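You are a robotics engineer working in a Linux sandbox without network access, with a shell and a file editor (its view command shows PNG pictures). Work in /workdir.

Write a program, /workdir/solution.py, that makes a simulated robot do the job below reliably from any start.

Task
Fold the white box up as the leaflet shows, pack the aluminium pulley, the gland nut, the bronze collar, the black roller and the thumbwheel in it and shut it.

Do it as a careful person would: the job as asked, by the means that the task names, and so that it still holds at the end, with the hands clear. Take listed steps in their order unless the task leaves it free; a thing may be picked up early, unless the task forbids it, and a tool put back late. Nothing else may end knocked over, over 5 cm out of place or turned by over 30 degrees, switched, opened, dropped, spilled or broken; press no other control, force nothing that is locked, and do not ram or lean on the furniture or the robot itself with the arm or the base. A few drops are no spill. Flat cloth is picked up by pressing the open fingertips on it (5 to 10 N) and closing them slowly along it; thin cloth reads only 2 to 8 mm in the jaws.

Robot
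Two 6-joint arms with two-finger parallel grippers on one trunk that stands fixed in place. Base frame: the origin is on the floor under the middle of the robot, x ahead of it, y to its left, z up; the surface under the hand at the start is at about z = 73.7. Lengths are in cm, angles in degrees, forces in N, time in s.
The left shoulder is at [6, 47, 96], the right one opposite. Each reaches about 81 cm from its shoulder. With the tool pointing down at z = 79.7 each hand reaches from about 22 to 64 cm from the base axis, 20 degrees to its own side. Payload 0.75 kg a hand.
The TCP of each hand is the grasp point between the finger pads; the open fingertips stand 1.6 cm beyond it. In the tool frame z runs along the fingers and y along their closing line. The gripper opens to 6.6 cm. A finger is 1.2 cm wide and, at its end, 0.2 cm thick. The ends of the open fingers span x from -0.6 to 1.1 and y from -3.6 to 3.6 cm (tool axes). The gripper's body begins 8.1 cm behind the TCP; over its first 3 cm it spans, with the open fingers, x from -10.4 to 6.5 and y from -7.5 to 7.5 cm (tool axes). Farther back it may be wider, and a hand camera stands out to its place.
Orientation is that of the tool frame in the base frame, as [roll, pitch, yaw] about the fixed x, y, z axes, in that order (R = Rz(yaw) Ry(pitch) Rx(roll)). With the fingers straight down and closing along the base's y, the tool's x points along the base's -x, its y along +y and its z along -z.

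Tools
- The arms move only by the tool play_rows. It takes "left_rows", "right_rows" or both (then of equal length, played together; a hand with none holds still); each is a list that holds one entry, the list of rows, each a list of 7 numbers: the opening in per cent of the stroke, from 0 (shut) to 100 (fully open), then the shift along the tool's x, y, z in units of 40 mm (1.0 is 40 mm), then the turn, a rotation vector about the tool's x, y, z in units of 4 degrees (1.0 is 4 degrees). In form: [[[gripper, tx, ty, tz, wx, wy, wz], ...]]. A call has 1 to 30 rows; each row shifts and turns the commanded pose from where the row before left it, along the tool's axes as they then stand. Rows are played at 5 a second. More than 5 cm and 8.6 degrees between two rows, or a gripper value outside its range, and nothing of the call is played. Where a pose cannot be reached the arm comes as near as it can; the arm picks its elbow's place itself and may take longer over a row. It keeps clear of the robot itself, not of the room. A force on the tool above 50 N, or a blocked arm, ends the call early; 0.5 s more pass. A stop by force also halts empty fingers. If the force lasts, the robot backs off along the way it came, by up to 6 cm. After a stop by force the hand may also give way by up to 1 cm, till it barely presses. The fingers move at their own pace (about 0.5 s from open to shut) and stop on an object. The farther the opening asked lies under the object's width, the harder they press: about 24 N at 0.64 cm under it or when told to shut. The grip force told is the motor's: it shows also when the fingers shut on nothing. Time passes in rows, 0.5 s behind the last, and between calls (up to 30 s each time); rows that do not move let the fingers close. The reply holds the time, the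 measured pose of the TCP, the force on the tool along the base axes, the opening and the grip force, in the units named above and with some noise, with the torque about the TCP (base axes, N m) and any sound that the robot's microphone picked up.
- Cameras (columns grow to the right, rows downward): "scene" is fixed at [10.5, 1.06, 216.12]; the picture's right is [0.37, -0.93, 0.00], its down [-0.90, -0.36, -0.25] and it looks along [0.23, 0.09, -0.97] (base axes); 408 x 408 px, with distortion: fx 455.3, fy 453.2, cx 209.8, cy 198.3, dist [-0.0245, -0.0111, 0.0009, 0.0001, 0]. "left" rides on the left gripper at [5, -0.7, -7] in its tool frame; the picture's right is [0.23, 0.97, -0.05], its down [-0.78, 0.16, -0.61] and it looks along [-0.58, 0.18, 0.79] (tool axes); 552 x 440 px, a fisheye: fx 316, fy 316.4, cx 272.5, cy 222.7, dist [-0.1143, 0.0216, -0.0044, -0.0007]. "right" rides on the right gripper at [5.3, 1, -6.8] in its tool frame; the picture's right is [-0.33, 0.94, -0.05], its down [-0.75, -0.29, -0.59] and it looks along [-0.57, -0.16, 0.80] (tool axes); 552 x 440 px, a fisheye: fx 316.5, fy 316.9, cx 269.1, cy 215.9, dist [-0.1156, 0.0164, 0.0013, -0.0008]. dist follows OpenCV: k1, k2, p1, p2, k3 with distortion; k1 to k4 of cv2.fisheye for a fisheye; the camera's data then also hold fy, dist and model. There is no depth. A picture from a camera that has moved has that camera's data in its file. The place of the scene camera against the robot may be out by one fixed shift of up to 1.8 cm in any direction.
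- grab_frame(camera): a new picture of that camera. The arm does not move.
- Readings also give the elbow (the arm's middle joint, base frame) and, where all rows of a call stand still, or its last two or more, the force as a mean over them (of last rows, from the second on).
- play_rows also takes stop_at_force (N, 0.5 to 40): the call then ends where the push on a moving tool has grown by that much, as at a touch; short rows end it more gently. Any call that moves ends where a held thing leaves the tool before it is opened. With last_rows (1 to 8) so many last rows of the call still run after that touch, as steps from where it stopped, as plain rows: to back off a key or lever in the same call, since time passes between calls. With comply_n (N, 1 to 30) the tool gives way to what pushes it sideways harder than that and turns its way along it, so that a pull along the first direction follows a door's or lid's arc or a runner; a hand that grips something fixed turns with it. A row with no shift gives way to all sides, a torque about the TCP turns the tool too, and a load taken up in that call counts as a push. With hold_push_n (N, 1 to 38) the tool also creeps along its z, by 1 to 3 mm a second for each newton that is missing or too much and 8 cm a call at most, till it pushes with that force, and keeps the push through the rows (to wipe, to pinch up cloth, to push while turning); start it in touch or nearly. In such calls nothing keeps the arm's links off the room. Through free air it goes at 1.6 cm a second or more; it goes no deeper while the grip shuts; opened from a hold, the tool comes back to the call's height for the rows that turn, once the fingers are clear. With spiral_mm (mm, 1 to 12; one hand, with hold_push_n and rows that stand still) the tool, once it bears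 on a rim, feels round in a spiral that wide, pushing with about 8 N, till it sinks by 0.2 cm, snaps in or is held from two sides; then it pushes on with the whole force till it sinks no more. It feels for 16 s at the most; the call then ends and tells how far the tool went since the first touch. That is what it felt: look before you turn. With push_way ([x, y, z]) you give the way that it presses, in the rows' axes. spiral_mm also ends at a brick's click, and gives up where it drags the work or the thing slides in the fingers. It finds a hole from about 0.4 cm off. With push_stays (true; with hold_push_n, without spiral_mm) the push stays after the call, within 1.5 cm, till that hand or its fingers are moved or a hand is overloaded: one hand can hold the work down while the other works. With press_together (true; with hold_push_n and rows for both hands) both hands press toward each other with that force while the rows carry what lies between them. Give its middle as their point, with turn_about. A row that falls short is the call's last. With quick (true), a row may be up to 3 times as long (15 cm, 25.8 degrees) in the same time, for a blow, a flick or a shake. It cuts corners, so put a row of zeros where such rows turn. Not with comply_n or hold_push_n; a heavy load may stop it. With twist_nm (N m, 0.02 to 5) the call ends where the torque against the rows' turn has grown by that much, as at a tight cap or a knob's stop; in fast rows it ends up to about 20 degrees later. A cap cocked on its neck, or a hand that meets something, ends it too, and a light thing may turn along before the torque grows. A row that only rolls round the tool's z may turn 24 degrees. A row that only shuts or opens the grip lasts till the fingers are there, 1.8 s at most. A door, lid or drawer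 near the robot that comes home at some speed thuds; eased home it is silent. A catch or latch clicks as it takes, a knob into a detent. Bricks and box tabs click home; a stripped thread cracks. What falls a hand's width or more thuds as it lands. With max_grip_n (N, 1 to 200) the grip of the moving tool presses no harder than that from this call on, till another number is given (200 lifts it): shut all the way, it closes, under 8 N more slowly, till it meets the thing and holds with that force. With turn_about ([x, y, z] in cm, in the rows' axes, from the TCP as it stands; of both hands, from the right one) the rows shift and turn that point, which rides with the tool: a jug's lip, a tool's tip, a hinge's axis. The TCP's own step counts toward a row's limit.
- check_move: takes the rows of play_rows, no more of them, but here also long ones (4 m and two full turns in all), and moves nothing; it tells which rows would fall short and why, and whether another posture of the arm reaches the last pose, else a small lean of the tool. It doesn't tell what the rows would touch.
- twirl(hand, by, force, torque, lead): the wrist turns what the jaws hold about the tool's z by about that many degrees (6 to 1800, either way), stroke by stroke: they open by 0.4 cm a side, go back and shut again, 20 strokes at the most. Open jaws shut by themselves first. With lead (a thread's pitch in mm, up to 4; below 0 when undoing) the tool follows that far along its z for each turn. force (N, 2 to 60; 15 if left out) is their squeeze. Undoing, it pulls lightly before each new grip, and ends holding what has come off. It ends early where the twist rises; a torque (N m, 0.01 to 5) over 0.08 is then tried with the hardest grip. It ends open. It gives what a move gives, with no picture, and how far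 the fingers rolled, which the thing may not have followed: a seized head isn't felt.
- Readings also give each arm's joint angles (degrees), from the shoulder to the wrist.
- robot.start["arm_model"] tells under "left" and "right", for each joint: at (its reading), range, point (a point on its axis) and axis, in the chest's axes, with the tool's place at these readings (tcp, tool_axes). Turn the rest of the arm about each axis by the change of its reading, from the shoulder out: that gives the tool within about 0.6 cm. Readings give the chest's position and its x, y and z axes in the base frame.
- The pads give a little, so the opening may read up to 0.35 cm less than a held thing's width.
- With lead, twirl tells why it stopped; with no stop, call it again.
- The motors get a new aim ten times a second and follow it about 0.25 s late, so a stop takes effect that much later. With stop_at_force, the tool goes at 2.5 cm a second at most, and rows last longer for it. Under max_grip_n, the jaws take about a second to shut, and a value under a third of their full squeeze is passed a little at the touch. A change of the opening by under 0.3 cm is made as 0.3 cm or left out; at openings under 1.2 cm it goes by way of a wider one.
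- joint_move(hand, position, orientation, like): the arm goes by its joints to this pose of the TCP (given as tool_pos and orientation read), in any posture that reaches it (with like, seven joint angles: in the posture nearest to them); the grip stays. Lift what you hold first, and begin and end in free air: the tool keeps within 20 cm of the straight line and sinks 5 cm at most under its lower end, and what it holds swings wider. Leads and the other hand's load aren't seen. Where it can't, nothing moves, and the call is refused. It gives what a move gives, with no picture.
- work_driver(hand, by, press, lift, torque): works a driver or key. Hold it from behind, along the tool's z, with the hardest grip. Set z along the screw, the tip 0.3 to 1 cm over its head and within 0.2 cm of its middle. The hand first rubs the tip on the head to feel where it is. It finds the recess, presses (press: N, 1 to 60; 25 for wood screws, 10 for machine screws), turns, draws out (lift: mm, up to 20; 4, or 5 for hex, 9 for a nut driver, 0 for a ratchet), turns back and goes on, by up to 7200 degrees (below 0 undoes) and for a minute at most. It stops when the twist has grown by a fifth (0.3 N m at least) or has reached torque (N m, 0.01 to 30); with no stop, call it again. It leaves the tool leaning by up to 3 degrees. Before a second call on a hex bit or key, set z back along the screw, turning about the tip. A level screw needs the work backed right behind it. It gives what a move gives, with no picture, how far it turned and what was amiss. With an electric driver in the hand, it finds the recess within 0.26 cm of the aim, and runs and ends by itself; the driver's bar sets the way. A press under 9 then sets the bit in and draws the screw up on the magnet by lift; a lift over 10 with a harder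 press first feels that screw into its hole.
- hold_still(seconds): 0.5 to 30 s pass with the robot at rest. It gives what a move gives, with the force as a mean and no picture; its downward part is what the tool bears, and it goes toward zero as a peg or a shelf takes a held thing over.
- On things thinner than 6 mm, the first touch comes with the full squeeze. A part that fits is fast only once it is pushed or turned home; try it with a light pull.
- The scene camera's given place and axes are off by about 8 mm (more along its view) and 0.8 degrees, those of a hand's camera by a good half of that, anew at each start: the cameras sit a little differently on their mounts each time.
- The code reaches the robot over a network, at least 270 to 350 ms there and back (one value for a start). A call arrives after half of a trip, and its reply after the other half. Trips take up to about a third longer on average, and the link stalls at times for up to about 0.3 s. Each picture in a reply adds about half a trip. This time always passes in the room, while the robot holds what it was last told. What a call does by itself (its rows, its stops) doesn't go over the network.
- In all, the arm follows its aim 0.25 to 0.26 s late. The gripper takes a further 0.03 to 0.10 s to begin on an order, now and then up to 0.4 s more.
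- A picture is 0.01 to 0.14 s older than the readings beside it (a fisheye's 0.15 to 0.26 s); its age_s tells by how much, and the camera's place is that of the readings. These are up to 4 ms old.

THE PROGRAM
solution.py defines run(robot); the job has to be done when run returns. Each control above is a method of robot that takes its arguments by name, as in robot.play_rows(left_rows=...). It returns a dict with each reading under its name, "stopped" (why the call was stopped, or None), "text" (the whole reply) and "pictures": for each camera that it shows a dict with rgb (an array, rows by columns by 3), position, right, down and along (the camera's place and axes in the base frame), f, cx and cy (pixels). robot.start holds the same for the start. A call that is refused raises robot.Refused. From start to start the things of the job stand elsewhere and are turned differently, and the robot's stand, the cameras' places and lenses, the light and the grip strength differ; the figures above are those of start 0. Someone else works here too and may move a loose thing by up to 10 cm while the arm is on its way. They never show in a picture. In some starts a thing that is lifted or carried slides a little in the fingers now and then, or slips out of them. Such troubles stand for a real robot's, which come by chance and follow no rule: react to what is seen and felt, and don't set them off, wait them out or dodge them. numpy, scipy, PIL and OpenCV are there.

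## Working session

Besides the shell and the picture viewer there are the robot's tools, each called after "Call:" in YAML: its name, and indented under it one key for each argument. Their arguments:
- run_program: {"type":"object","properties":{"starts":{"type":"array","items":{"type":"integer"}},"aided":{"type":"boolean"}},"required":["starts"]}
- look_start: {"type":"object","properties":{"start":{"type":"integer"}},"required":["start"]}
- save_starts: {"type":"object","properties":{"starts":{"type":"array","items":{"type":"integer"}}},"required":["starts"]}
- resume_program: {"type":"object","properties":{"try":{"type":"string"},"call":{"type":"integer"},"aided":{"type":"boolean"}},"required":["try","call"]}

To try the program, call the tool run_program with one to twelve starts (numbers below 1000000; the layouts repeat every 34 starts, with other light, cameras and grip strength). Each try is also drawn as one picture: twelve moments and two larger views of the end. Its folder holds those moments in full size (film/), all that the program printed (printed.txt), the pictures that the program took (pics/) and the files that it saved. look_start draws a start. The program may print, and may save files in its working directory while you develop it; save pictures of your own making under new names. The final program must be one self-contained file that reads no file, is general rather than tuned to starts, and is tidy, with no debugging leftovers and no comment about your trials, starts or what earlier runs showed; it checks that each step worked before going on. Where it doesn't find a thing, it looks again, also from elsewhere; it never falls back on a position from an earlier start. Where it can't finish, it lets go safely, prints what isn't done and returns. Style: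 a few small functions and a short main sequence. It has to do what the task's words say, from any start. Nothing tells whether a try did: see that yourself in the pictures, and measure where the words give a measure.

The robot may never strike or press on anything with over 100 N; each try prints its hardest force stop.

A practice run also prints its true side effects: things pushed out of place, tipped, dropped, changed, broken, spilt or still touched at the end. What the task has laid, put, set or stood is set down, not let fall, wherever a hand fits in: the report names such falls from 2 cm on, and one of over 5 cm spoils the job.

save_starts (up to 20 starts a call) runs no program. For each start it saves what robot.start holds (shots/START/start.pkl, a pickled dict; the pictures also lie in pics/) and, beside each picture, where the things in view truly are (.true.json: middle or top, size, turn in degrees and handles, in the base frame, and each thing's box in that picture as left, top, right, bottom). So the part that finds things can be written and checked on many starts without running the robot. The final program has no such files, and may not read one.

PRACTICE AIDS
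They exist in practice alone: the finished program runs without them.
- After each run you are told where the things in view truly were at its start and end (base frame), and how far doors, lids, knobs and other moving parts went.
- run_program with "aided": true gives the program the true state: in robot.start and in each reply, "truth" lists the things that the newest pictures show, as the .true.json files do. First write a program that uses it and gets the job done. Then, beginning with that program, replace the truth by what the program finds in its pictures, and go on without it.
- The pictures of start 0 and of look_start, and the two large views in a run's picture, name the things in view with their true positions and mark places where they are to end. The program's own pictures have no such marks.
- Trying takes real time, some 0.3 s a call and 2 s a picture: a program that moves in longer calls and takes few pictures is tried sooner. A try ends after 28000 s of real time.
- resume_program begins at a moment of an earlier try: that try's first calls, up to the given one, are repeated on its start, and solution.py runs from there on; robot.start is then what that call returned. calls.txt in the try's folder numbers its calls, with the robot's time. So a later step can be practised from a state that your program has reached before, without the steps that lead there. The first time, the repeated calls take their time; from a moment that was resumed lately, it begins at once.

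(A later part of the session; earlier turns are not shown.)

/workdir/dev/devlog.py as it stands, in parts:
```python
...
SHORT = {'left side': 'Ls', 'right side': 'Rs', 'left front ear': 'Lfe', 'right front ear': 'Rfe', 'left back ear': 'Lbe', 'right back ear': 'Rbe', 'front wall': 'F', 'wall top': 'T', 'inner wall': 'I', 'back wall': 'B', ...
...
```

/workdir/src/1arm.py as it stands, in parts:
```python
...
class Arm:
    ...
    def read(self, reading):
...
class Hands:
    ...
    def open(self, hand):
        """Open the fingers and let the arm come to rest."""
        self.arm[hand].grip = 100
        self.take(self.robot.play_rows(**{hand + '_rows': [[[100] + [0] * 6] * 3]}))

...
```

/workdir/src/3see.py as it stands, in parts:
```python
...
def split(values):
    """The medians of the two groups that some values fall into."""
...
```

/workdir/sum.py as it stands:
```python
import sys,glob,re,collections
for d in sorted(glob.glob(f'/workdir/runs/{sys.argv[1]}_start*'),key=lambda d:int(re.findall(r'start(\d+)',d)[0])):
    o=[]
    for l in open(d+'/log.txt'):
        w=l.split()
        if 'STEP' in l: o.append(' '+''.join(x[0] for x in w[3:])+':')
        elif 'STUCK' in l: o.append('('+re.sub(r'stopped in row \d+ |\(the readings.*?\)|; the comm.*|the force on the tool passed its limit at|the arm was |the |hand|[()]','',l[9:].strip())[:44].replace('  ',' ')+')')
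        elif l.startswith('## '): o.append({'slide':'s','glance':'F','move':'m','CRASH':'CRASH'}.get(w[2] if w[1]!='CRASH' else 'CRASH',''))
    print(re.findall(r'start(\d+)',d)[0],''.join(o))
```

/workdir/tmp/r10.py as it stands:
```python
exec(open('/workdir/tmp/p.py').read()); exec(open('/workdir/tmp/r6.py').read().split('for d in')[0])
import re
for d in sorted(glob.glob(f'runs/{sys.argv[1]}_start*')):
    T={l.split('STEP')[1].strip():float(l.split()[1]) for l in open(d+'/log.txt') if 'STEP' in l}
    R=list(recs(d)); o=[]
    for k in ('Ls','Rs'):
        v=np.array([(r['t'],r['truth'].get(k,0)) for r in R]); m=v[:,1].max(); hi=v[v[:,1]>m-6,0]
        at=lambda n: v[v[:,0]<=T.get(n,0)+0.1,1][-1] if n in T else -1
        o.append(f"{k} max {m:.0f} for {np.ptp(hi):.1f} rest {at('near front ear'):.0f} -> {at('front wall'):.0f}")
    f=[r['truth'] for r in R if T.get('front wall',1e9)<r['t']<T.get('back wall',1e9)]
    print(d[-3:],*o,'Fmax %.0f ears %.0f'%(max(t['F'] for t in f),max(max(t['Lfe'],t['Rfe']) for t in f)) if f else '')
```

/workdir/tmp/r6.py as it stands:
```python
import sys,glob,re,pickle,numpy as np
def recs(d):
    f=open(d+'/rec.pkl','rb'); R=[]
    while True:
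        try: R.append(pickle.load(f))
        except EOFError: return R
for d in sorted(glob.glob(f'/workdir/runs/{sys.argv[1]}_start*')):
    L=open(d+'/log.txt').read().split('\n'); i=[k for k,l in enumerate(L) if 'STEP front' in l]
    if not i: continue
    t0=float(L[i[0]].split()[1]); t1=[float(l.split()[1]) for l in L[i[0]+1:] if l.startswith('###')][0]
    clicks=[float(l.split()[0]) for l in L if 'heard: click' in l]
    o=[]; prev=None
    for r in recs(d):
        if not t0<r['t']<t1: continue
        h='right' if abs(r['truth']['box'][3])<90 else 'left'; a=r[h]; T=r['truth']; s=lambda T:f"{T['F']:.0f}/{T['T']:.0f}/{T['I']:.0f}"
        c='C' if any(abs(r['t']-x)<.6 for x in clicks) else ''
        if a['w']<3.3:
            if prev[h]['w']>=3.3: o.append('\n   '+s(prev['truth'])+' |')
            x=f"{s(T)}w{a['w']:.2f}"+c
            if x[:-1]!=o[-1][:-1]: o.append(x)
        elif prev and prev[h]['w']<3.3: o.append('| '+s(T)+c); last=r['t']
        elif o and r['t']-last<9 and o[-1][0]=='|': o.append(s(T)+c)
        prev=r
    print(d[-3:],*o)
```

Call:
run_program:
  starts: [112,113,114,115,116,117,118,119,120,121,122,123]
  aided: true

```text
start 112: the program ran to its end; ended at 1234 s after 601 calls; force stops 0; side effects: none; picture: runs/057_start112/film.png
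truly, at the start (base frame, cm): white box middle [43.3, 2.2, 73.2], turned 0.0 degrees; aluminium pulley middle [31.8, 33.6, 74.0], turned -11.0 degrees; white box inside top [43.3, 2.4, 73.4], turned 0.0 degrees; gland nut middle [35.7, -20.8, 74.0], turned 179.0 degrees; bronze collar middle [32.6, 43.3, 74.1], turned -45.0 degrees; black roller middle [51.7, -25.6, 74.0], turned 5.0 degrees; thumbwheel middle [51.8, -33.1, 73.9], turned -58.0 degrees; white box inner wall middle [43.2, -14.2, 73.2], turned to -0.0 degrees (shut 90.0, open 0.0); white box left back ear middle [30.7, 13.0, 73.2], turned to 0.0 degrees (shut 90.0, open 0.0); white box wall top middle [43.2, -11.4, 73.2], turned to -0.0 degrees (shut 90.0, open 0.0); white box front wall middle [43.2, -8.5, 73.2], turned to -0.0 degrees (shut 90.0, open 0.0); white box left front ear middle [30.5, -8.5, 73.2], turned to -0.0 degrees (shut 90.0, open 0.0); white box left side middle [30.6, 2.3, 73.2], turned to 0.0 degrees (shut 90.0, open 0.0); white box back wall middle [43.4, 12.9, 73.2], turned to -0.0 degrees (shut 90.0, open 0.0); white box left lid wing middle [31.8, 23.5, 73.2], turned to 0.0 degrees (shut 90.0, open 0.0); white box lid middle [43.4, 23.1, 73.2], turned to 0.0 degrees (shut 90.0, open 0.0)
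truly, at the end (base frame, cm): white box inside top [33.0, 2.9, 73.4], turned -12.0 degrees
truly, parts that move: white box inner wall turns from 90 (shut) to 0 (open) degrees: -0 at the start, -0 to 109.7 on the way, 97.8 at the end; white box left back ear turns from 90 (shut) to 0 (open) degrees: 0 at the start, -74 to 159.7 on the way, 89.5 at the end; white box wall top turns from 90 (shut) to 0 (open) degrees: -0 at the start, -0.2 to 97.7 on the way, 81.3 at the end; white box front wall turns from 90 (shut) to 0 (open) degrees: -0 at the start, -1.9 to 90.6 on the way, 89.5 at the end; white box left front ear turns from 90 (shut) to 0 (open) degrees: -0 at the start, -74 to 161.1 on the way, 89.6 at the end; white box left side turns from 90 (shut) to 0 (open) degrees: 0 at the start, 0 to 160 on the way, 90 at the end; white box back wall turns from 90 (shut) to 0 (open) degrees: -0 at the start, -2.9 to 90.5 on the way, 87.7 at the end; white box left lid wing turns from 90 (shut) to 0 (open) degrees: 0 at the start, 0 to 155.4 on the way, 89.8 at the end

start 113: the program ran to its end; ended at 1302 s after 626 calls; force stops 0; side effects: none; picture: runs/057_start113/film.png
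truly, at the start (base frame, cm): white box middle [44.0, 2.5, 73.7], turned 0.0 degrees; aluminium pulley middle [47.5, 42.4, 74.5], turned 138.0 degrees; white box inside top [44.0, 2.7, 73.9], turned 0.0 degrees; gland nut middle [54.0, 37.8, 74.5], turned -105.0 degrees; bronze collar middle [40.6, -35.8, 74.6], turned -86.0 degrees; black roller middle [67.3, -23.8, 74.5], turned -90.0 degrees; thumbwheel middle [28.8, -24.9, 74.4], turned 105.0 degrees; white box left back ear middle [31.2, 13.1, 73.7], turned to 0.0 degrees (shut 90.0, open 0.0); white box left side middle [31.2, 2.4, 73.7], turned to 0.0 degrees (shut 90.0, open 0.0); white box left lid wing middle [32.2, 23.7, 73.7], turned to 0.0 degrees (shut 90.0, open 0.0); white box back wall middle [43.9, 13.3, 73.7], turned to -0.0 degrees (shut 90.0, open 0.0); white box lid middle [43.8, 23.5, 73.7], turned to 0.0 degrees (shut 90.0, open 0.0); white box left front ear middle [31.3, -8.3, 73.7], turned to -0.0 degrees (shut 90.0, open 0.0); white box lid flap middle [43.8, 33.2, 73.7], turned to 0.0 degrees (shut 90.0, open 0.0); white box front wall middle [44.0, -8.2, 73.7], turned to -0.0 degrees (shut 90.0, open 0.0); white box wall top middle [44.1, -11.1, 73.7], turned to -0.0 degrees (shut 90.0, open 0.0)
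truly, at the end (base frame, cm): white box middle [33.4, 3.0, 73.7], turned -4.0 degrees; white box inside top [33.4, 3.2, 73.9], turned -4.0 degrees; white box back wall middle [34.0, 11.3, 76.3], turned to 87.5 degrees (shut 90.0, open 0.0)
truly, parts that move: white box left back ear turns from 90 (shut) to 0 (open) degrees: 0 at the start, -74.8 to 158.1 on the way, 89.5 at the end; white box left side turns from 90 (shut) to 0 (open) degrees: 0 at the start, 0 to 160.1 on the way, 90 at the end; white box left lid wing turns from 90 (shut) to 0 (open) degrees: 0 at the start, 0 to 154.3 on the way, 90.3 at the end; white box back wall turns from 90 (shut) to 0 (open) degrees: -0 at the start, -2.8 to 90.5 on the way, 87.5 at the end; white box lid turns from 90 (shut) to 0 (open) degrees: 0 at the start, -0.1 to 92.9 on the way, 91.9 at the end; white box left front ear turns from 90 (shut) to 0 (open) degrees: -0 at the start, -74.9 to 160.6 on the way, 89.6 at the end; white box lid flap turns from 90 (shut) to 0 (open) degrees: 0 at the start, -33.5 to 125.3 on the way, 87.7 at the end; white box front wall turns from 90 (shut) to 0 (open) degrees: -0 at the start, -2.2 to 90.6 on the way, 89.5 at the end

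start 114: the program ran to its end; ended at 1253 s after 609 calls; force stops 0; side effects: none; picture: runs/057_start114/film.png
truly, at the start (base frame, cm): white box middle [43.9, 9.1, 73.3], turned 173.0 degrees; aluminium pulley middle [36.0, -40.5, 74.1], turned -73.0 degrees; white box inside top [43.9, 9.0, 73.5], turned 173.0 degrees; gland nut middle [42.1, -44.0, 74.1], turned -56.0 degrees; bronze collar middle [36.8, 37.7, 74.2], turned -108.0 degrees; black roller middle [28.2, -32.1, 74.1], turned -7.0 degrees; thumbwheel middle [58.3, 34.6, 74.0], turned -93.0 degrees; white box front wall middle [45.3, 19.8, 73.3], turned to -0.0 degrees (shut 90.0, open 0.0); white box right front ear middle [32.7, 21.4, 73.3], turned to -0.0 degrees (shut 90.0, open 0.0); white box right side middle [31.3, 10.7, 73.3], turned to 0.0 degrees (shut 90.0, open 0.0); white box wall top middle [45.6, 22.7, 73.3], turned to -0.0 degrees (shut 90.0, open 0.0); white box inner wall middle [46.0, 25.5, 73.3], turned to -0.0 degrees (shut 90.0, open 0.0); white box lid flap middle [40.1, -21.3, 73.3], turned to 0.0 degrees (shut 90.0, open 0.0); white box back wall middle [42.6, -1.5, 73.3], turned to -0.0 degrees (shut 90.0, open 0.0); white box right back ear middle [30.0, 0.1, 73.3], turned to 0.0 degrees (shut 90.0, open 0.0); white box lid middle [41.3, -11.6, 73.3], turned to 0.0 degrees (shut 90.0, open 0.0)
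truly, at the end (base frame, cm): white box middle [34.3, -2.0, 73.3], turned -178.0 degrees; white box inside top [34.3, -2.2, 73.5], turned -178.0 degrees
truly, parts that move: white box front wall turns from 90 (shut) to 0 (open) degrees: -0 at the start, -1.5 to 90.6 on the way, 89.5 at the end; white box right front ear turns from 90 (shut) to 0 (open) degrees: -0 at the start, -76 to 160.7 on the way, 89.6 at the end; white box right side turns from 90 (shut) to 0 (open) degrees: 0 at the start, 0 to 160.5 on the way, 90 at the end; white box wall top turns from 90 (shut) to 0 (open) degrees: -0 at the start, -0.2 to 97.5 on the way, 81.2 at the end; white box inner wall turns from 90 (shut) to 0 (open) degrees: -0 at the start, -0 to 109.7 on the way, 97.9 at the end; white box lid flap turns from 90 (shut) to 0 (open) degrees: 0 at the start, -28.8 to 126.7 on the way, 88.8 at the end; white box back wall turns from 90 (shut) to 0 (open) degrees: -0 at the start, -2.1 to 90.5 on the way, 87.4 at the end; white box right back ear turns from 90 (shut) to 0 (open) degrees: 0 at the start, -76 to 157.8 on the way, 89.4 at the end

start 115: the program ran to its end; ended at 1380 s after 664 calls; force stops 0; side effects: none; picture: runs/057_start115/film.png
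truly, at the start (base frame, cm): white box middle [44.9, -10.0, 73.6], turned 39.0 degrees; aluminium pulley middle [37.9, -31.2, 74.4], turned -178.0 degrees; white box inside top [44.8, -9.9, 73.8], turned 39.0 degrees; gland nut middle [52.5, 29.3, 74.4], turned 178.0 degrees; bronze collar middle [45.8, 37.3, 74.5], turned 93.0 degrees; black roller middle [72.0, -25.5, 74.4], turned -6.0 degrees; thumbwheel middle [66.5, -38.7, 74.3], turned -38.0 degrees; white box left front ear middle [41.7, -26.4, 73.6], turned to -0.0 degrees (shut 90.0, open 0.0); white box left side middle [34.9, -18.0, 73.6], turned to 0.0 degrees (shut 90.0, open 0.0); white box lid middle [31.8, 6.3, 73.6], turned to 0.0 degrees (shut 90.0, open 0.0); white box lid flap middle [25.8, 13.9, 73.6], turned to 0.0 degrees (shut 90.0, open 0.0); white box left lid wing middle [22.5, -0.7, 73.6], turned to 0.0 degrees (shut 90.0, open 0.0); white box front wall middle [51.6, -18.4, 73.6], turned to -0.0 degrees (shut 90.0, open 0.0); white box wall top middle [53.4, -20.7, 73.6], turned to -0.0 degrees (shut 90.0, open 0.0); white box right lid wing middle [40.8, 13.8, 73.6], turned to 0.0 degrees (shut 90.0, open 0.0); white box back wall middle [38.2, -1.7, 73.6], turned to -0.0 degrees (shut 90.0, open 0.0)
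truly, at the end (base frame, cm): white box inside top [35.2, 1.6, 73.8], turned -10.0 degrees
truly, parts that move: white box left front ear turns from 90 (shut) to 0 (open) degrees: -0 at the start, -78.9 to 160.9 on the way, 89.6 at the end; white box left side turns from 90 (shut) to 0 (open) degrees: 0 at the start, 0 to 161.6 on the way, 90 at the end; white box lid turns from 90 (shut) to 0 (open) degrees: 0 at the start, 0 to 94.8 on the way, 93.7 at the end; white box lid flap turns from 90 (shut) to 0 (open) degrees: 0 at the start, -29.9 to 124.9 on the way, 86.1 at the end; white box left lid wing turns from 90 (shut) to 0 (open) degrees: 0 at the start, 0 to 153.9 on the way, 90.1 at the end; white box front wall turns from 90 (shut) to 0 (open) degrees: -0 at the start, -2.9 to 90.6 on the way, 89.5 at the end; white box wall top turns from 90 (shut) to 0 (open) degrees: -0 at the start, -0.2 to 97.3 on the way, 81.4 at the end; white box right lid wing turns from 90 (shut) to 0 (open) degrees: 0 at the start, 0 to 155 on the way, 90.4 at the end

start 116: the program ran to its end; ended at 1337 s after 622 calls; force stops 0; side effects: none; picture: runs/057_start116/film.png
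truly, at the start (base frame, cm): white box middle [44.0, -3.3, 75.0], turned 174.0 degrees; aluminium pulley middle [37.4, -40.9, 75.8], turned 174.0 degrees; white box inside top [44.0, -3.5, 75.2], turned 174.0 degrees; gland nut middle [63.5, -31.6, 75.8], turned 44.0 degrees; bronze collar middle [46.2, 26.6, 75.9], turned -147.0 degrees; black roller middle [55.4, 40.5, 75.8], turned -87.0 degrees; thumbwheel middle [72.4, -41.1, 75.7], turned -74.0 degrees; white box right front ear middle [32.5, 8.7, 75.0], turned to -0.0 degrees (shut 90.0, open 0.0); white box wall top middle [45.5, 10.2, 75.0], turned to -0.0 degrees (shut 90.0, open 0.0); white box front wall middle [45.2, 7.3, 75.0], turned to -0.0 degrees (shut 90.0, open 0.0); white box inner wall middle [45.8, 13.0, 75.0], turned to -0.0 degrees (shut 90.0, open 0.0); white box right side middle [31.4, -2.0, 75.0], turned to -0.0 degrees (shut 90.0, open 0.0); white box right back ear middle [30.3, -12.6, 75.0], turned to 0.0 degrees (shut 90.0, open 0.0); white box left front ear middle [57.8, 6.0, 75.0], turned to -0.0 degrees (shut 90.0, open 0.0); white box back wall middle [42.9, -14.0, 75.0], turned to -0.0 degrees (shut 90.0, open 0.0); white box left side middle [56.7, -4.7, 75.0], turned to 0.0 degrees (shut 90.0, open 0.0)
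truly, at the end (base frame, cm): white box middle [38.0, -2.2, 75.0], turned -164.0 degrees; white box inside top [38.1, -2.4, 75.2], turned -164.0 degrees; white box right back ear middle [33.2, -11.8, 77.6], turned to 89.5 degrees (shut 90.0, open 0.0)
truly, parts that move: white box right front ear turns from 90 (shut) to 0 (open) degrees: -0 at the start, -78.9 to 159.1 on the way, 89.6 at the end; white box wall top turns from 90 (shut) to 0 (open) degrees: -0 at the start, -0.2 to 97.2 on the way, 80 at the end; white box front wall turns from 90 (shut) to 0 (open) degrees: -0 at the start, -4.4 to 90.6 on the way, 89.5 at the end; white box inner wall turns from 90 (shut) to 0 (open) degrees: -0 at the start, -0 to 110.1 on the way, 99 at the end; white box right side turns from 90 (shut) to 0 (open) degrees: -0 at the start, -0.1 to 161.3 on the way, 90 at the end; white box right back ear turns from 90 (shut) to 0 (open) degrees: 0 at the start, -78.9 to 162.7 on the way, 89.5 at the end; white box left front ear turns from 90 (shut) to 0 (open) degrees: -0 at the start, -75.6 to 156.6 on the way, 89.6 at the end; white box back wall turns from 90 (shut) to 0 (open) degrees: -0 at the start, -2.7 to 90.5 on the way, 87.5 at the end

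start 117: the program ran to its end; ended at 1283 s after 618 calls; force stops 0; side effects: none; picture: runs/057_start117/film.png
truly, at the start (base frame, cm): white box middle [40.0, -10.8, 73.6], turned 0.0 degrees; aluminium pulley middle [48.7, -41.0, 74.4], turned -21.0 degrees; white box inside top [40.0, -10.7, 73.8], turned 0.0 degrees; gland nut middle [29.0, -46.1, 74.4], turned -105.0 degrees; bronze collar middle [50.5, 33.8, 74.5], turned 149.0 degrees; black roller middle [63.4, 38.6, 74.4], turned -47.0 degrees; thumbwheel middle [38.4, -36.8, 74.3], turned -54.0 degrees; white box inner wall middle [39.8, -27.3, 73.6], turned to -0.0 degrees (shut 90.0, open 0.0); white box wall top middle [39.9, -24.5, 73.6], turned to -0.0 degrees (shut 90.0, open 0.0); white box front wall middle [39.9, -21.6, 73.6], turned to -0.0 degrees (shut 90.0, open 0.0); white box left back ear middle [27.4, -0.1, 73.6], turned to 0.0 degrees (shut 90.0, open 0.0); white box left lid wing middle [28.5, 10.5, 73.6], turned to 0.0 degrees (shut 90.0, open 0.0); white box right front ear middle [52.6, -21.7, 73.6], turned to -0.0 degrees (shut 90.0, open 0.0); white box lid middle [40.1, 10.1, 73.6], turned to 0.0 degrees (shut 90.0, open 0.0); white box back wall middle [40.1, -0.1, 73.6], turned to -0.0 degrees (shut 90.0, open 0.0); white box left front ear middle [27.2, -21.5, 73.6], turned to -0.0 degrees (shut 90.0, open 0.0)
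truly, at the end (base frame, cm): white box middle [34.8, 1.4, 73.6], turned -3.0 degrees; white box inside top [34.8, 1.6, 73.8], turned -3.0 degrees
truly, parts that move: white box inner wall turns from 90 (shut) to 0 (open) degrees: -0 at the start, -0 to 110.3 on the way, 98.7 at the end; white box wall top turns from 90 (shut) to 0 (open) degrees: -0 at the start, -0.2 to 97.4 on the way, 80.4 at the end; white box front wall turns from 90 (shut) to 0 (open) degrees: -0 at the start, -1.1 to 90.5 on the way, 89.5 at the end; white box left back ear turns from 90 (shut) to 0 (open) degrees: 0 at the start, -72.5 to 159.5 on the way, 89.5 at the end; white box left lid wing turns from 90 (shut) to 0 (open) degrees: 0 at the start, 0 to 154.6 on the way, 90.2 at the end; white box right front ear turns from 90 (shut) to 0 (open) degrees: -0 at the start, -74.9 to 157.8 on the way, 89.6 at the end; white box lid turns from 90 (shut) to 0 (open) degrees: 0 at the start, -0.1 to 94.6 on the way, 94.6 at the end; white box back wall turns from 90 (shut) to 0 (open) degrees: -0 at the start, -1 to 90.5 on the way, 87.7 at the end

start 118: the program ran to its end; ended at 1362 s after 652 calls; force stops 0; side effects: none; picture: runs/057_start118/film.png
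truly, at the start (base frame, cm): white box middle [43.2, -6.0, 73.7], turned 29.0 degrees; aluminium pulley middle [40.2, -34.8, 74.4], turned 12.0 degrees; white box inside top [43.1, -5.9, 73.8], turned 29.0 degrees; gland nut middle [31.4, -31.3, 74.4], turned -62.0 degrees; bronze collar middle [53.2, -29.8, 74.5], turned 45.0 degrees; black roller middle [64.6, 8.9, 74.4], turned -127.0 degrees; thumbwheel middle [39.7, 35.3, 74.4], turned 120.0 degrees; white box left front ear middle [37.4, -21.6, 73.7], turned to -0.0 degrees (shut 90.0, open 0.0); white box inner wall middle [51.2, -20.4, 73.7], turned to -0.0 degrees (shut 90.0, open 0.0); white box wall top middle [49.8, -17.9, 73.7], turned to -0.0 degrees (shut 90.0, open 0.0); white box front wall middle [48.4, -15.4, 73.7], turned to -0.0 degrees (shut 90.0, open 0.0); white box left side middle [32.1, -12.3, 73.7], turned to 0.0 degrees (shut 90.0, open 0.0); white box lid middle [32.9, 12.2, 73.7], turned to -0.0 degrees (shut 90.0, open 0.0); white box back wall middle [37.9, 3.3, 73.7], turned to -0.0 degrees (shut 90.0, open 0.0); white box left lid wing middle [22.6, 6.8, 73.7], turned to 0.0 degrees (shut 90.0, open 0.0); white box left back ear middle [26.9, -2.9, 73.7], turned to 0.0 degrees (shut 90.0, open 0.0)
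truly, at the end (base frame, cm): white box inside top [33.3, 2.5, 73.8], turned -10.0 degrees; white box back wall middle [34.6, 10.3, 76.2], turned to 90.3 degrees (shut 90.0, open 0.0)
truly, parts that move: white box left front ear turns from 90 (shut) to 0 (open) degrees: -0 at the start, -78.9 to 162.2 on the way, 89.6 at the end; white box inner wall turns from 90 (shut) to 0 (open) degrees: -0 at the start, -0 to 106.3 on the way, 99.1 at the end; white box wall top turns from 90 (shut) to 0 (open) degrees: -0 at the start, -0.2 to 92.8 on the way, 79.9 at the end; white box front wall turns from 90 (shut) to 0 (open) degrees: -0 at the start, -1.6 to 90.7 on the way, 89.5 at the end; white box left side turns from 90 (shut) to 0 (open) degrees: 0 at the start, 0 to 161.4 on the way, 89.6 at the end; white box lid turns from 90 (shut) to 0 (open) degrees: -0 at the start, -0.1 to 92.2 on the way, 92.2 at the end; white box back wall turns from 90 (shut) to 0 (open) degrees: -0 at the start, -1.6 to 90.5 on the way, 90.3 at the end; white box left lid wing turns from 90 (shut) to 0 (open) degrees: 0 at the start, 0 to 153.9 on the way, 90.3 at the end

start 119: the program ran to its end; ended at 1328 s after 622 calls; force stops 0; side effects: none; picture: runs/057_start119/film.png
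truly, at the start (base frame, cm): white box middle [36.5, -3.3, 73.3], turned -16.0 degrees; aluminium pulley middle [60.9, 25.8, 74.0], turned -154.0 degrees; white box inside top [36.5, -3.1, 73.4], turned -16.0 degrees; gland nut middle [34.9, -27.7, 74.0], turned 141.0 degrees; bronze collar middle [47.4, -24.3, 74.1], turned -59.0 degrees; black roller middle [27.3, 34.4, 74.0], turned 8.0 degrees; thumbwheel middle [29.5, -28.1, 74.0], turned 34.0 degrees; white box wall top middle [32.7, -16.4, 73.3], turned to -0.0 degrees (shut 90.0, open 0.0); white box inner wall middle [31.9, -19.1, 73.3], turned to -0.0 degrees (shut 90.0, open 0.0); white box front wall middle [33.5, -13.6, 73.3], turned to -0.0 degrees (shut 90.0, open 0.0); white box back wall middle [39.5, 7.0, 73.3], turned to -0.0 degrees (shut 90.0, open 0.0); white box left back ear middle [27.2, 10.5, 73.3], turned to 0.0 degrees (shut 90.0, open 0.0); white box lid middle [42.3, 16.8, 73.3], turned to 0.0 degrees (shut 90.0, open 0.0); white box left lid wing middle [31.2, 20.4, 73.3], turned to 0.0 degrees (shut 90.0, open 0.0); white box left front ear middle [21.3, -10.1, 73.3], turned to -0.0 degrees (shut 90.0, open 0.0); white box left side middle [24.3, 0.3, 73.3], turned to 0.0 degrees (shut 90.0, open 0.0)
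truly, at the end (base frame, cm): white box middle [34.5, 0.7, 73.3], turned -1.0 degrees; white box inside top [34.5, 0.9, 73.4], turned -1.0 degrees
truly, parts that move: white box wall top turns from 90 (shut) to 0 (open) degrees: -0 at the start, -0.1 to 97.5 on the way, 80.6 at the end; white box inner wall turns from 90 (shut) to 0 (open) degrees: -0 at the start, -0 to 110 on the way, 98.5 at the end; white box front wall turns from 90 (shut) to 0 (open) degrees: -0 at the start, -1.7 to 90.6 on the way, 89.5 at the end; white box back wall turns from 90 (shut) to 0 (open) degrees: -0 at the start, -1.2 to 90.5 on the way, 87.7 at the end; white box left back ear turns from 90 (shut) to 0 (open) degrees: 0 at the start, -74.3 to 158.8 on the way, 89.5 at the end; white box lid turns from 90 (shut) to 0 (open) degrees: 0 at the start, 0 to 94.8 on the way, 94.6 at the end; white box left lid wing turns from 90 (shut) to 0 (open) degrees: 0 at the start, 0 to 152.5 on the way, 89.3 at the end; white box left front ear turns from 90 (shut) to 0 (open) degrees: -0 at the start, -74.4 to 159.1 on the way, 89.6 at the end

start 120: the program ran to its end; ended at 1221 s after 601 calls; force stops 0; side effects: none; picture: runs/057_start120/film.png
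truly, at the start (base frame, cm): white box middle [45.5, -8.2, 73.6], turned 14.0 degrees; aluminium pulley middle [49.2, 44.7, 74.3], turned 139.0 degrees; white box inside top [45.4, -8.1, 73.7], turned 14.0 degrees; gland nut middle [52.0, -40.8, 74.3], turned -177.0 degrees; bronze collar middle [54.2, 23.2, 74.4], turned 169.0 degrees; black roller middle [43.3, -37.9, 74.3], turned -145.0 degrees; thumbwheel middle [52.8, -28.3, 74.3], turned 140.0 degrees; white box left front ear middle [35.6, -21.7, 73.6], turned to -0.0 degrees (shut 90.0, open 0.0); white box inner wall middle [49.3, -24.2, 73.6], turned to -0.0 degrees (shut 90.0, open 0.0); white box wall top middle [48.7, -21.5, 73.6], turned to -0.0 degrees (shut 90.0, open 0.0); white box left lid wing middle [29.1, 9.7, 73.6], turned to 0.0 degrees (shut 90.0, open 0.0); white box front wall middle [48.0, -18.7, 73.6], turned to -0.0 degrees (shut 90.0, open 0.0); white box left back ear middle [30.6, -0.8, 73.6], turned to 0.0 degrees (shut 90.0, open 0.0); white box lid middle [40.6, 12.1, 73.6], turned to 0.0 degrees (shut 90.0, open 0.0); white box back wall middle [42.9, 2.2, 73.6], turned to -0.0 degrees (shut 90.0, open 0.0); white box left side middle [33.1, -11.2, 73.6], turned to 0.0 degrees (shut 90.0, open 0.0)
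truly, at the end (base frame, cm): white box middle [33.3, 2.1, 73.6], turned -8.0 degrees; white box inside top [33.4, 2.2, 73.7], turned -8.0 degrees
truly, parts that move: white box left front ear turns from 90 (shut) to 0 (open) degrees: -0 at the start, -75.7 to 161.2 on the way, 89.6 at the end; white box inner wall turns from 90 (shut) to 0 (open) degrees: -0 at the start, -0.1 to 110.5 on the way, 97.8 at the end; white box wall top turns from 90 (shut) to 0 (open) degrees: -0 at the start, -0.2 to 97.4 on the way, 81.3 at the end; white box left lid wing turns from 90 (shut) to 0 (open) degrees: 0 at the start, -0.1 to 153.4 on the way, 89.9 at the end; white box front wall turns from 90 (shut) to 0 (open) degrees: -0 at the start, -2.6 to 90.5 on the way, 89.5 at the end; white box left back ear turns from 90 (shut) to 0 (open) degrees: 0 at the start, -75.6 to 160.1 on the way, 89.5 at the end; white box lid turns from 90 (shut) to 0 (open) degrees: 0 at the start, -0.1 to 94.8 on the way, 94.8 at the end; white box back wall turns from 90 (shut) to 0 (open) degrees: -0 at the start, -1.6 to 90.5 on the way, 87.7 at the end

start 121: the program ran to its end; ended at 780 s after 409 calls; force stops 0; side effects: none; picture: runs/057_start121/film.png
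truly, at the start (base frame, cm): white box middle [46.4, -6.6, 73.9], turned 15.0 degrees; aluminium pulley middle [32.1, -24.6, 74.6], turned 13.0 degrees; white box inside top [46.3, -6.5, 74.0], turned 15.0 degrees; gland nut middle [37.7, -38.6, 74.6], turned -146.0 degrees; bronze collar middle [55.6, 37.1, 74.7], turned -118.0 degrees; black roller middle [45.6, 39.9, 74.6], turned 25.0 degrees; thumbwheel middle [42.9, -30.7, 74.6], turned 133.0 degrees; white box left lid wing middle [29.6, 10.8, 73.9], turned to 0.0 degrees (shut 90.0, open 0.0); white box lid middle [40.9, 13.6, 73.9], turned to 0.0 degrees (shut 90.0, open 0.0); white box left back ear middle [31.3, 0.3, 73.9], turned to 0.0 degrees (shut 90.0, open 0.0); white box back wall middle [43.6, 3.7, 73.9], turned to -0.0 degrees (shut 90.0, open 0.0); white box lid flap middle [38.4, 23.0, 73.9], turned to 0.0 degrees (shut 90.0, open 0.0); white box left front ear middle [36.9, -20.3, 73.9], turned to -0.0 degrees (shut 90.0, open 0.0); white box right lid wing middle [52.1, 16.9, 73.9], turned to 0.0 degrees (shut 90.0, open 0.0); white box left side middle [34.1, -10.0, 73.9], turned to 0.0 degrees (shut 90.0, open 0.0); white box wall top middle [49.9, -19.8, 73.9], turned to -0.0 degrees (shut 90.0, open 0.0)
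truly, at the end (base frame, cm): white box middle [33.6, -1.0, 73.9], turned 10.0 degrees; aluminium pulley middle [32.0, -45.5, 74.6], turned -40.0 degrees; white box inside top [33.5, -0.9, 74.1], turned 10.0 degrees; gland nut middle [37.7, -38.6, 74.6], turned -146.0 degrees; bronze collar middle [55.6, 37.1, 74.7], turned -118.0 degrees; black roller middle [45.6, 39.9, 74.6], turned 25.0 degrees; thumbwheel middle [45.8, -41.2, 74.6], turned 72.0 degrees; white box lid flap middle [28.0, 29.1, 73.9], turned to 0.2 degrees (shut 90.0, open 0.0); white box inner wall middle [36.0, -14.1, 80.4], turned to 1.3 degrees (shut 90.0, open 0.0); white box lid middle [29.8, 19.5, 73.9], turned to 0.0 degrees (shut 90.0, open 0.0); white box right lid wing middle [41.2, 22.0, 73.9], turned to 0.1 degrees (shut 90.0, open 0.0); white box wall top middle [35.7, -12.5, 78.1], turned to 1.5 degrees (shut 90.0, open 0.0); white box left lid wing middle [18.3, 17.7, 73.9], turned to 0.1 degrees (shut 90.0, open 0.0); white box left front ear middle [27.8, -10.3, 76.6], turned to 84.9 degrees (shut 90.0, open 0.0); white box front wall middle [35.3, -10.7, 75.9], turned to 50.9 degrees (shut 90.0, open 0.0)
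truly, parts that move: white box left lid wing turns from 90 (shut) to 0 (open) degrees: 0 at the start, 0 to 0.1 on the way, 0.1 at the end; white box lid turns from 90 (shut) to 0 (open) degrees: 0 at the start, 0 to 1.3 on the way, 0 at the end; white box left back ear turns from 90 (shut) to 0 (open) degrees: 0 at the start, -76.1 to 159.2 on the way, 85.5 at the end; white box back wall turns from 90 (shut) to 0 (open) degrees: -0 at the start, -0.9 to 0.6 on the way, -0 at the end; white box lid flap turns from 90 (shut) to 0 (open) degrees: 0 at the start, 0 to 0.2 on the way, 0.2 at the end; white box left front ear turns from 90 (shut) to 0 (open) degrees: -0 at the start, -76.2 to 158.4 on the way, 84.9 at the end; white box right lid wing turns from 90 (shut) to 0 (open) degrees: 0 at the start, 0 to 0.1 on the way, 0.1 at the end; white box left side turns from 90 (shut) to 0 (open) degrees: 0 at the start, 0 to 160.5 on the way, 86.5 at the end
Stopped because the inner wall does not go over the ears. Not folded, packed or shut: front wall, back wall, far wing, near wing, flap, gland nut, bronze collar, black roller, thumbwheel, aluminium pulley, lid.

start 122: the program ran to its end; ended at 809 s after 421 calls; force stops 0; side effects: none; picture: runs/057_start122/film.png
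truly, at the start (base frame, cm): white box middle [40.8, -1.2, 73.4], turned 6.0 degrees; aluminium pulley middle [61.4, -15.9, 74.1], turned -131.0 degrees; white box inside top [40.8, -1.1, 73.5], turned 6.0 degrees; gland nut middle [63.2, 35.4, 74.1], turned 80.0 degrees; bronze collar middle [38.9, 42.7, 74.2], turned 12.0 degrees; black roller middle [41.6, -28.3, 74.1], turned -86.0 degrees; thumbwheel middle [29.5, -25.7, 74.1], turned -51.0 degrees; white box left front ear middle [29.3, -13.3, 73.4], turned to -0.0 degrees (shut 90.0, open 0.0); white box front wall middle [41.9, -11.9, 73.4], turned to -0.0 degrees (shut 90.0, open 0.0); white box wall top middle [42.2, -14.8, 73.4], turned to -0.0 degrees (shut 90.0, open 0.0); white box inner wall middle [42.5, -17.6, 73.4], turned to -0.0 degrees (shut 90.0, open 0.0); white box left side middle [28.2, -2.6, 73.4], turned to 0.0 degrees (shut 90.0, open 0.0); white box left lid wing middle [27.0, 18.7, 73.4], turned to 0.0 degrees (shut 90.0, open 0.0); white box left back ear middle [27.1, 8.0, 73.4], turned to 0.0 degrees (shut 90.0, open 0.0); white box lid middle [38.6, 19.6, 73.4], turned to 0.0 degrees (shut 90.0, open 0.0); white box back wall middle [39.7, 9.4, 73.4], turned to -0.0 degrees (shut 90.0, open 0.0)
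truly, at the end (base frame, cm): white box middle [34.7, -0.9, 73.4], turned 7.0 degrees; aluminium pulley middle [62.3, -27.5, 74.1], turned -113.0 degrees; white box inside top [34.6, -0.7, 73.5], turned 7.0 degrees; gland nut middle [63.2, 35.4, 74.1], turned 80.0 degrees; bronze collar middle [38.9, 42.7, 74.2], turned 12.0 degrees; black roller middle [44.6, -37.6, 74.1], turned -161.0 degrees; thumbwheel middle [28.5, -35.9, 74.1], turned -82.0 degrees; white box lid flap middle [30.7, 29.5, 73.4], turned to 0.2 degrees (shut 90.0, open 0.0); white box inner wall middle [36.4, -14.1, 79.9], turned to 1.3 degrees (shut 90.0, open 0.0); white box lid middle [32.0, 19.8, 73.4], turned to -0.0 degrees (shut 90.0, open 0.0); white box left lid wing middle [20.4, 18.7, 73.4], turned to 0.1 degrees (shut 90.0, open 0.0); white box right lid wing middle [43.5, 21.7, 73.4], turned to 0.1 degrees (shut 90.0, open 0.0); white box wall top middle [36.1, -12.4, 77.6], turned to 1.2 degrees (shut 90.0, open 0.0)
truly, parts that move: white box left front ear turns from 90 (shut) to 0 (open) degrees: -0 at the start, -76.5 to 159.9 on the way, 85.4 at the end; white box front wall turns from 90 (shut) to 0 (open) degrees: -0 at the start, -2.2 to 90.6 on the way, 51.4 at the end; white box wall top turns from 90 (shut) to 0 (open) degrees: -0 at the start, -0.2 to 7.9 on the way, 1.2 at the end; white box inner wall turns from 90 (shut) to 0 (open) degrees: -0 at the start, -0 to 6.8 on the way, 1.3 at the end; white box left side turns from 90 (shut) to 0 (open) degrees: 0 at the start, 0 to 160.6 on the way, 87.5 at the end; white box left lid wing turns from 90 (shut) to 0 (open) degrees: 0 at the start, 0 to 0.1 on the way, 0.1 at the end; white box left back ear turns from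 90 (shut) to 0 (open) degrees: 0 at the start, -76.4 to 160.6 on the way, 85.4 at the end; white box lid turns from 90 (shut) to 0 (open) degrees: 0 at the start, -0.1 to 2.4 on the way, -0 at the end
Stopped because the inner wall does not go over the ears. Not folded, packed or shut: front wall, back wall, far wing, near wing, flap, gland nut, bronze collar, black roller, thumbwheel, aluminium pulley, lid.

start 123: the program ran to its end; ended at 1343 s after 644 calls; force stops 0; side effects: none; picture: runs/057_start123/film.png
truly, at the start (base frame, cm): white box middle [48.3, -3.2, 74.0], turned 3.0 degrees; aluminium pulley middle [47.0, -43.4, 74.7], turned -100.0 degrees; white box inside top [48.3, -3.1, 74.1], turned 3.0 degrees; bronze collar middle [65.6, 23.6, 74.8], turned -36.0 degrees; black roller middle [39.5, -35.5, 74.7], turned -171.0 degrees; thumbwheel middle [58.2, -42.9, 74.7], turned 22.0 degrees; white box left front ear middle [36.2, -14.6, 74.0], turned to -0.0 degrees (shut 90.0, open 0.0); white box inner wall middle [49.2, -19.7, 74.0], turned to -0.0 degrees (shut 90.0, open 0.0); white box wall top middle [49.0, -16.8, 74.0], turned to -0.0 degrees (shut 90.0, open 0.0); white box front wall middle [48.9, -14.0, 74.0], turned to -0.0 degrees (shut 90.0, open 0.0); white box left side middle [35.6, -3.9, 74.0], turned to 0.0 degrees (shut 90.0, open 0.0); white box left back ear middle [35.1, 6.8, 74.0], turned to 0.0 degrees (shut 90.0, open 0.0); white box left lid wing middle [35.6, 17.4, 74.0], turned to 0.0 degrees (shut 90.0, open 0.0); white box back wall middle [47.8, 7.5, 74.0], turned to -0.0 degrees (shut 90.0, open 0.0); white box right front ear middle [61.6, -13.3, 74.0], turned to -0.0 degrees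 (shut 90.0, open 0.0); white box lid middle [47.3, 17.7, 74.0], turned to 0.0 degrees (shut 90.0, open 0.0)
truly, at the end (base frame, cm): white box inside top [39.1, 0.9, 74.1], turned -12.0 degrees
truly, parts that move: white box left front ear turns from 90 (shut) to 0 (open) degrees: -0 at the start, -78.9 to 161.5 on the way, 89.6 at the end; white box inner wall turns from 90 (shut) to 0 (open) degrees: -0 at the start, -0 to 110.2 on the way, 98.3 at the end; white box wall top turns from 90 (shut) to 0 (open) degrees: -0 at the start, -0 to 97.4 on the way, 80.8 at the end; white box front wall turns from 90 (shut) to 0 (open) degrees: -0 at the start, -3 to 90.6 on the way, 89.5 at the end; white box left side turns from 90 (shut) to 0 (open) degrees: 0 at the start, -0.1 to 161.1 on the way, 90.3 at the end; white box left back ear turns from 90 (shut) to 0 (open) degrees: 0 at the start, -78.8 to 161.8 on the way, 89.5 at the end; white box left lid wing turns from 90 (shut) to 0 (open) degrees: 0 at the start, 0 to 154.2 on the way, 90.3 at the end; white box back wall turns from 90 (shut) to 0 (open) degrees: -0 at the start, -2.4 to 90.5 on the way, 87.4 at the end
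```

```bash
cd /workdir; cp -r src bak/src_057; python sum.py 057; python tmp/r10.py 057; cat > tmp/fin.py <<'E'
# fin.py RUN : final true folds and where the parts were last seen, in the true box frame
exec(open('/workdir/tmp/p.py').read()); exec(open('/workdir/tmp/r6.py').read().split('for d in')[0])
for d in sorted(glob.glob(f'runs/{sys.argv[1]}_start*')):
    t=list(recs(d))[-1]['truth']; print(d.split('start')[1],*[f'{k}{t[k]:.0f}' for k in SHORT.values() if k in t])
E
python tmp/fin.py 057
```

```text
112  fs:mmsF ns:sF nfe:F nbe:F fbe:sF ffe:sF fw:F bw:sF fw:F nw:F f:sFs N:m C:m R:m T:m P:m l:F
113  fs:msF ns:msF nfe:F nbe:F fbe:sF ffe:sF fw:F bw:sF fw:F nw:F f:sFs N:m C:m R:mm T:m P:m l:sF
114  fs:sF ns:msF nfe:F nbe:F fbe:sF ffe:sF fw:F bw:msF fw:F nw:F f:sFs N:m C:m R:m T:m P:m l:sF
115  fs:msF ns:sF nfe:sF nbe:msF fbe:sF ffe:sF fw:F bw:msF fw:F nw:F f:sFss N:m C:m R:mm T:m P:m l:F
116  fs:sF ns:sF nfe:F nbe:F fbe:msF ffe:sF fw:mF bw:sF fw:F nw:F f:sFs N:m C:m R:m T:mm P:m l:sF
117  fs:F ns:sF nfe:F nbe:F fbe:sF ffe:sF fw:F bw:msF fw:F nw:F f:sFs N:m C:m R:m T:m P:m l:F(lid does not stay shut)F
118  fs:msF ns:msF nfe:sF nbe:sF fbe:msF ffe:sF fw:F bw:sF fw:F nw:F f:sFs N:m C:m R:mm T:m P:m l:F
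119  fs:mF ns:mmmsF nfe:F nbe:F fbe:sF ffe:sF fw:F bw:sF fw:F nw:sF f:sFs N:m C:m R:m T:m P:m l:F
120  fs:mmsF ns:sF nfe:F nbe:F fbe:sF ffe:sF fw:F bw:sF fw:F nw:F f:sFs N:m C:m R:m T:m P:m l:F
121  fs:mmsF ns:sF nfe:F nbe:F fbe:sF ffe:sF fw:F(inner wall does not go over ears)F(inner wall does not go over ears)F(inner wall does not go over ears)
122  fs:msF ns:msF nfe:mF nbe:F fbe:sF ffe:sF fw:F(inner wall does not go over ears)F(inner wall does not go over ears)F(inner wall does not go over ears)
123  fs:msF ns:sF nfe:F nbe:F fbe:sF ffe:sF fw:F bw:ssF fw:sF nw:ssF f:Fs N:m C:m R:m T:m P:m l:sF
112 Ls max 160 for 0.0 rest 90 -> 90 Rs max 161 for 0.0 rest 90 -> 88 Fmax 91 ears 91
113 Ls max 160 for 0.0 rest 91 -> 90 Rs max 160 for 0.0 rest 90 -> 88 Fmax 91 ears 92
114 Ls max 161 for 0.0 rest 90 -> 88 Rs max 160 for 0.0 rest 91 -> 90 Fmax 91 ears 91
115 Ls max 162 for 4.6 rest 95 -> 90 Rs max 161 for 0.0 rest 90 -> 88 Fmax 91 ears 91
116 Ls max 160 for 0.0 rest 90 -> 88 Rs max 161 for 3.4 rest 95 -> 90 Fmax 91 ears 91
117 Ls max 159 for 1.3 rest 91 -> 90 Rs max 160 for 0.0 rest 90 -> 88 Fmax 90 ears 90
118 Ls max 161 for 0.0 rest 92 -> 90 Rs max 160 for 0.0 rest 90 -> 87 Fmax 91 ears 95
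119 Ls max 160 for 0.0 rest 91 -> 90 Rs max 159 for 1.1 rest 90 -> 88 Fmax 91 ears 92
120 Ls max 160 for 2.2 rest 92 -> 90 Rs max 160 for 0.0 rest 89 -> 88 Fmax 90 ears 90
121 Ls max 160 for 0.0 rest 91 -> 90 Rs max 160 for 0.0 rest 90 -> 88 Fmax 91 ears 95
122 Ls max 161 for 0.0 rest 91 -> 90 Rs max 160 for 1.0 rest 90 -> 88 Fmax 91 ears 90
123 Ls max 161 for 3.2 rest 95 -> 90 Rs max 160 for 0.0 rest 90 -> 88 Fmax 91 ears 90
112 Ls90 Rs90 Lfe90 Rfe90 Lbe90 Rbe90 F90 T81 I98 B88 Lid95 Lw90 Rw91 Fl85
113 Ls90 Rs90 Lfe90 Rfe90 Lbe90 Rbe89 F90 T82 I98 B88 Lid92 Lw90 Rw91 Fl88
114 Ls90 Rs90 Lfe90 Rfe90 Lbe89 Rbe89 F90 T81 I98 B87 Lid91 Lw90 Rw91 Fl89
115 Ls90 Rs90 Lfe90 Rfe90 Lbe90 Rbe90 F90 T81 I98 B88 Lid94 Lw90 Rw90 Fl86
116 Ls90 Rs90 Lfe90 Rfe90 Lbe90 Rbe90 F90 T80 I99 B88 Lid93 Lw91 Rw91 Fl87
117 Ls90 Rs90 Lfe90 Rfe90 Lbe90 Rbe90 F90 T80 I99 B88 Lid95 Lw90 Rw90 Fl85
118 Ls90 Rs89 Lfe90 Rfe90 Lbe91 Rbe90 F90 T80 I99 B90 Lid92 Lw90 Rw90 Fl88
119 Ls90 Rs90 Lfe90 Rfe90 Lbe90 Rbe90 F90 T81 I98 B88 Lid95 Lw89 Rw90 Fl85
120 Ls90 Rs90 Lfe90 Rfe90 Lbe90 Rbe90 F90 T81 I98 B88 Lid95 Lw90 Rw91 Fl85
121 Ls86 Rs86 Lfe85 Rfe84 Lbe86 Rbe85 F51 T2 I1 B-0 Lid0 Lw0 Rw0 Fl0
122 Ls88 Rs87 Lfe85 Rfe85 Lbe85 Rbe85 F51 T1 I1 B0 Lid-0 Lw0 Rw0 Fl0
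123 Ls90 Rs90 Lfe90 Rfe90 Lbe90 Rbe89 F90 T81 I98 B87 Lid91 Lw90 Rw90 Fl88
```

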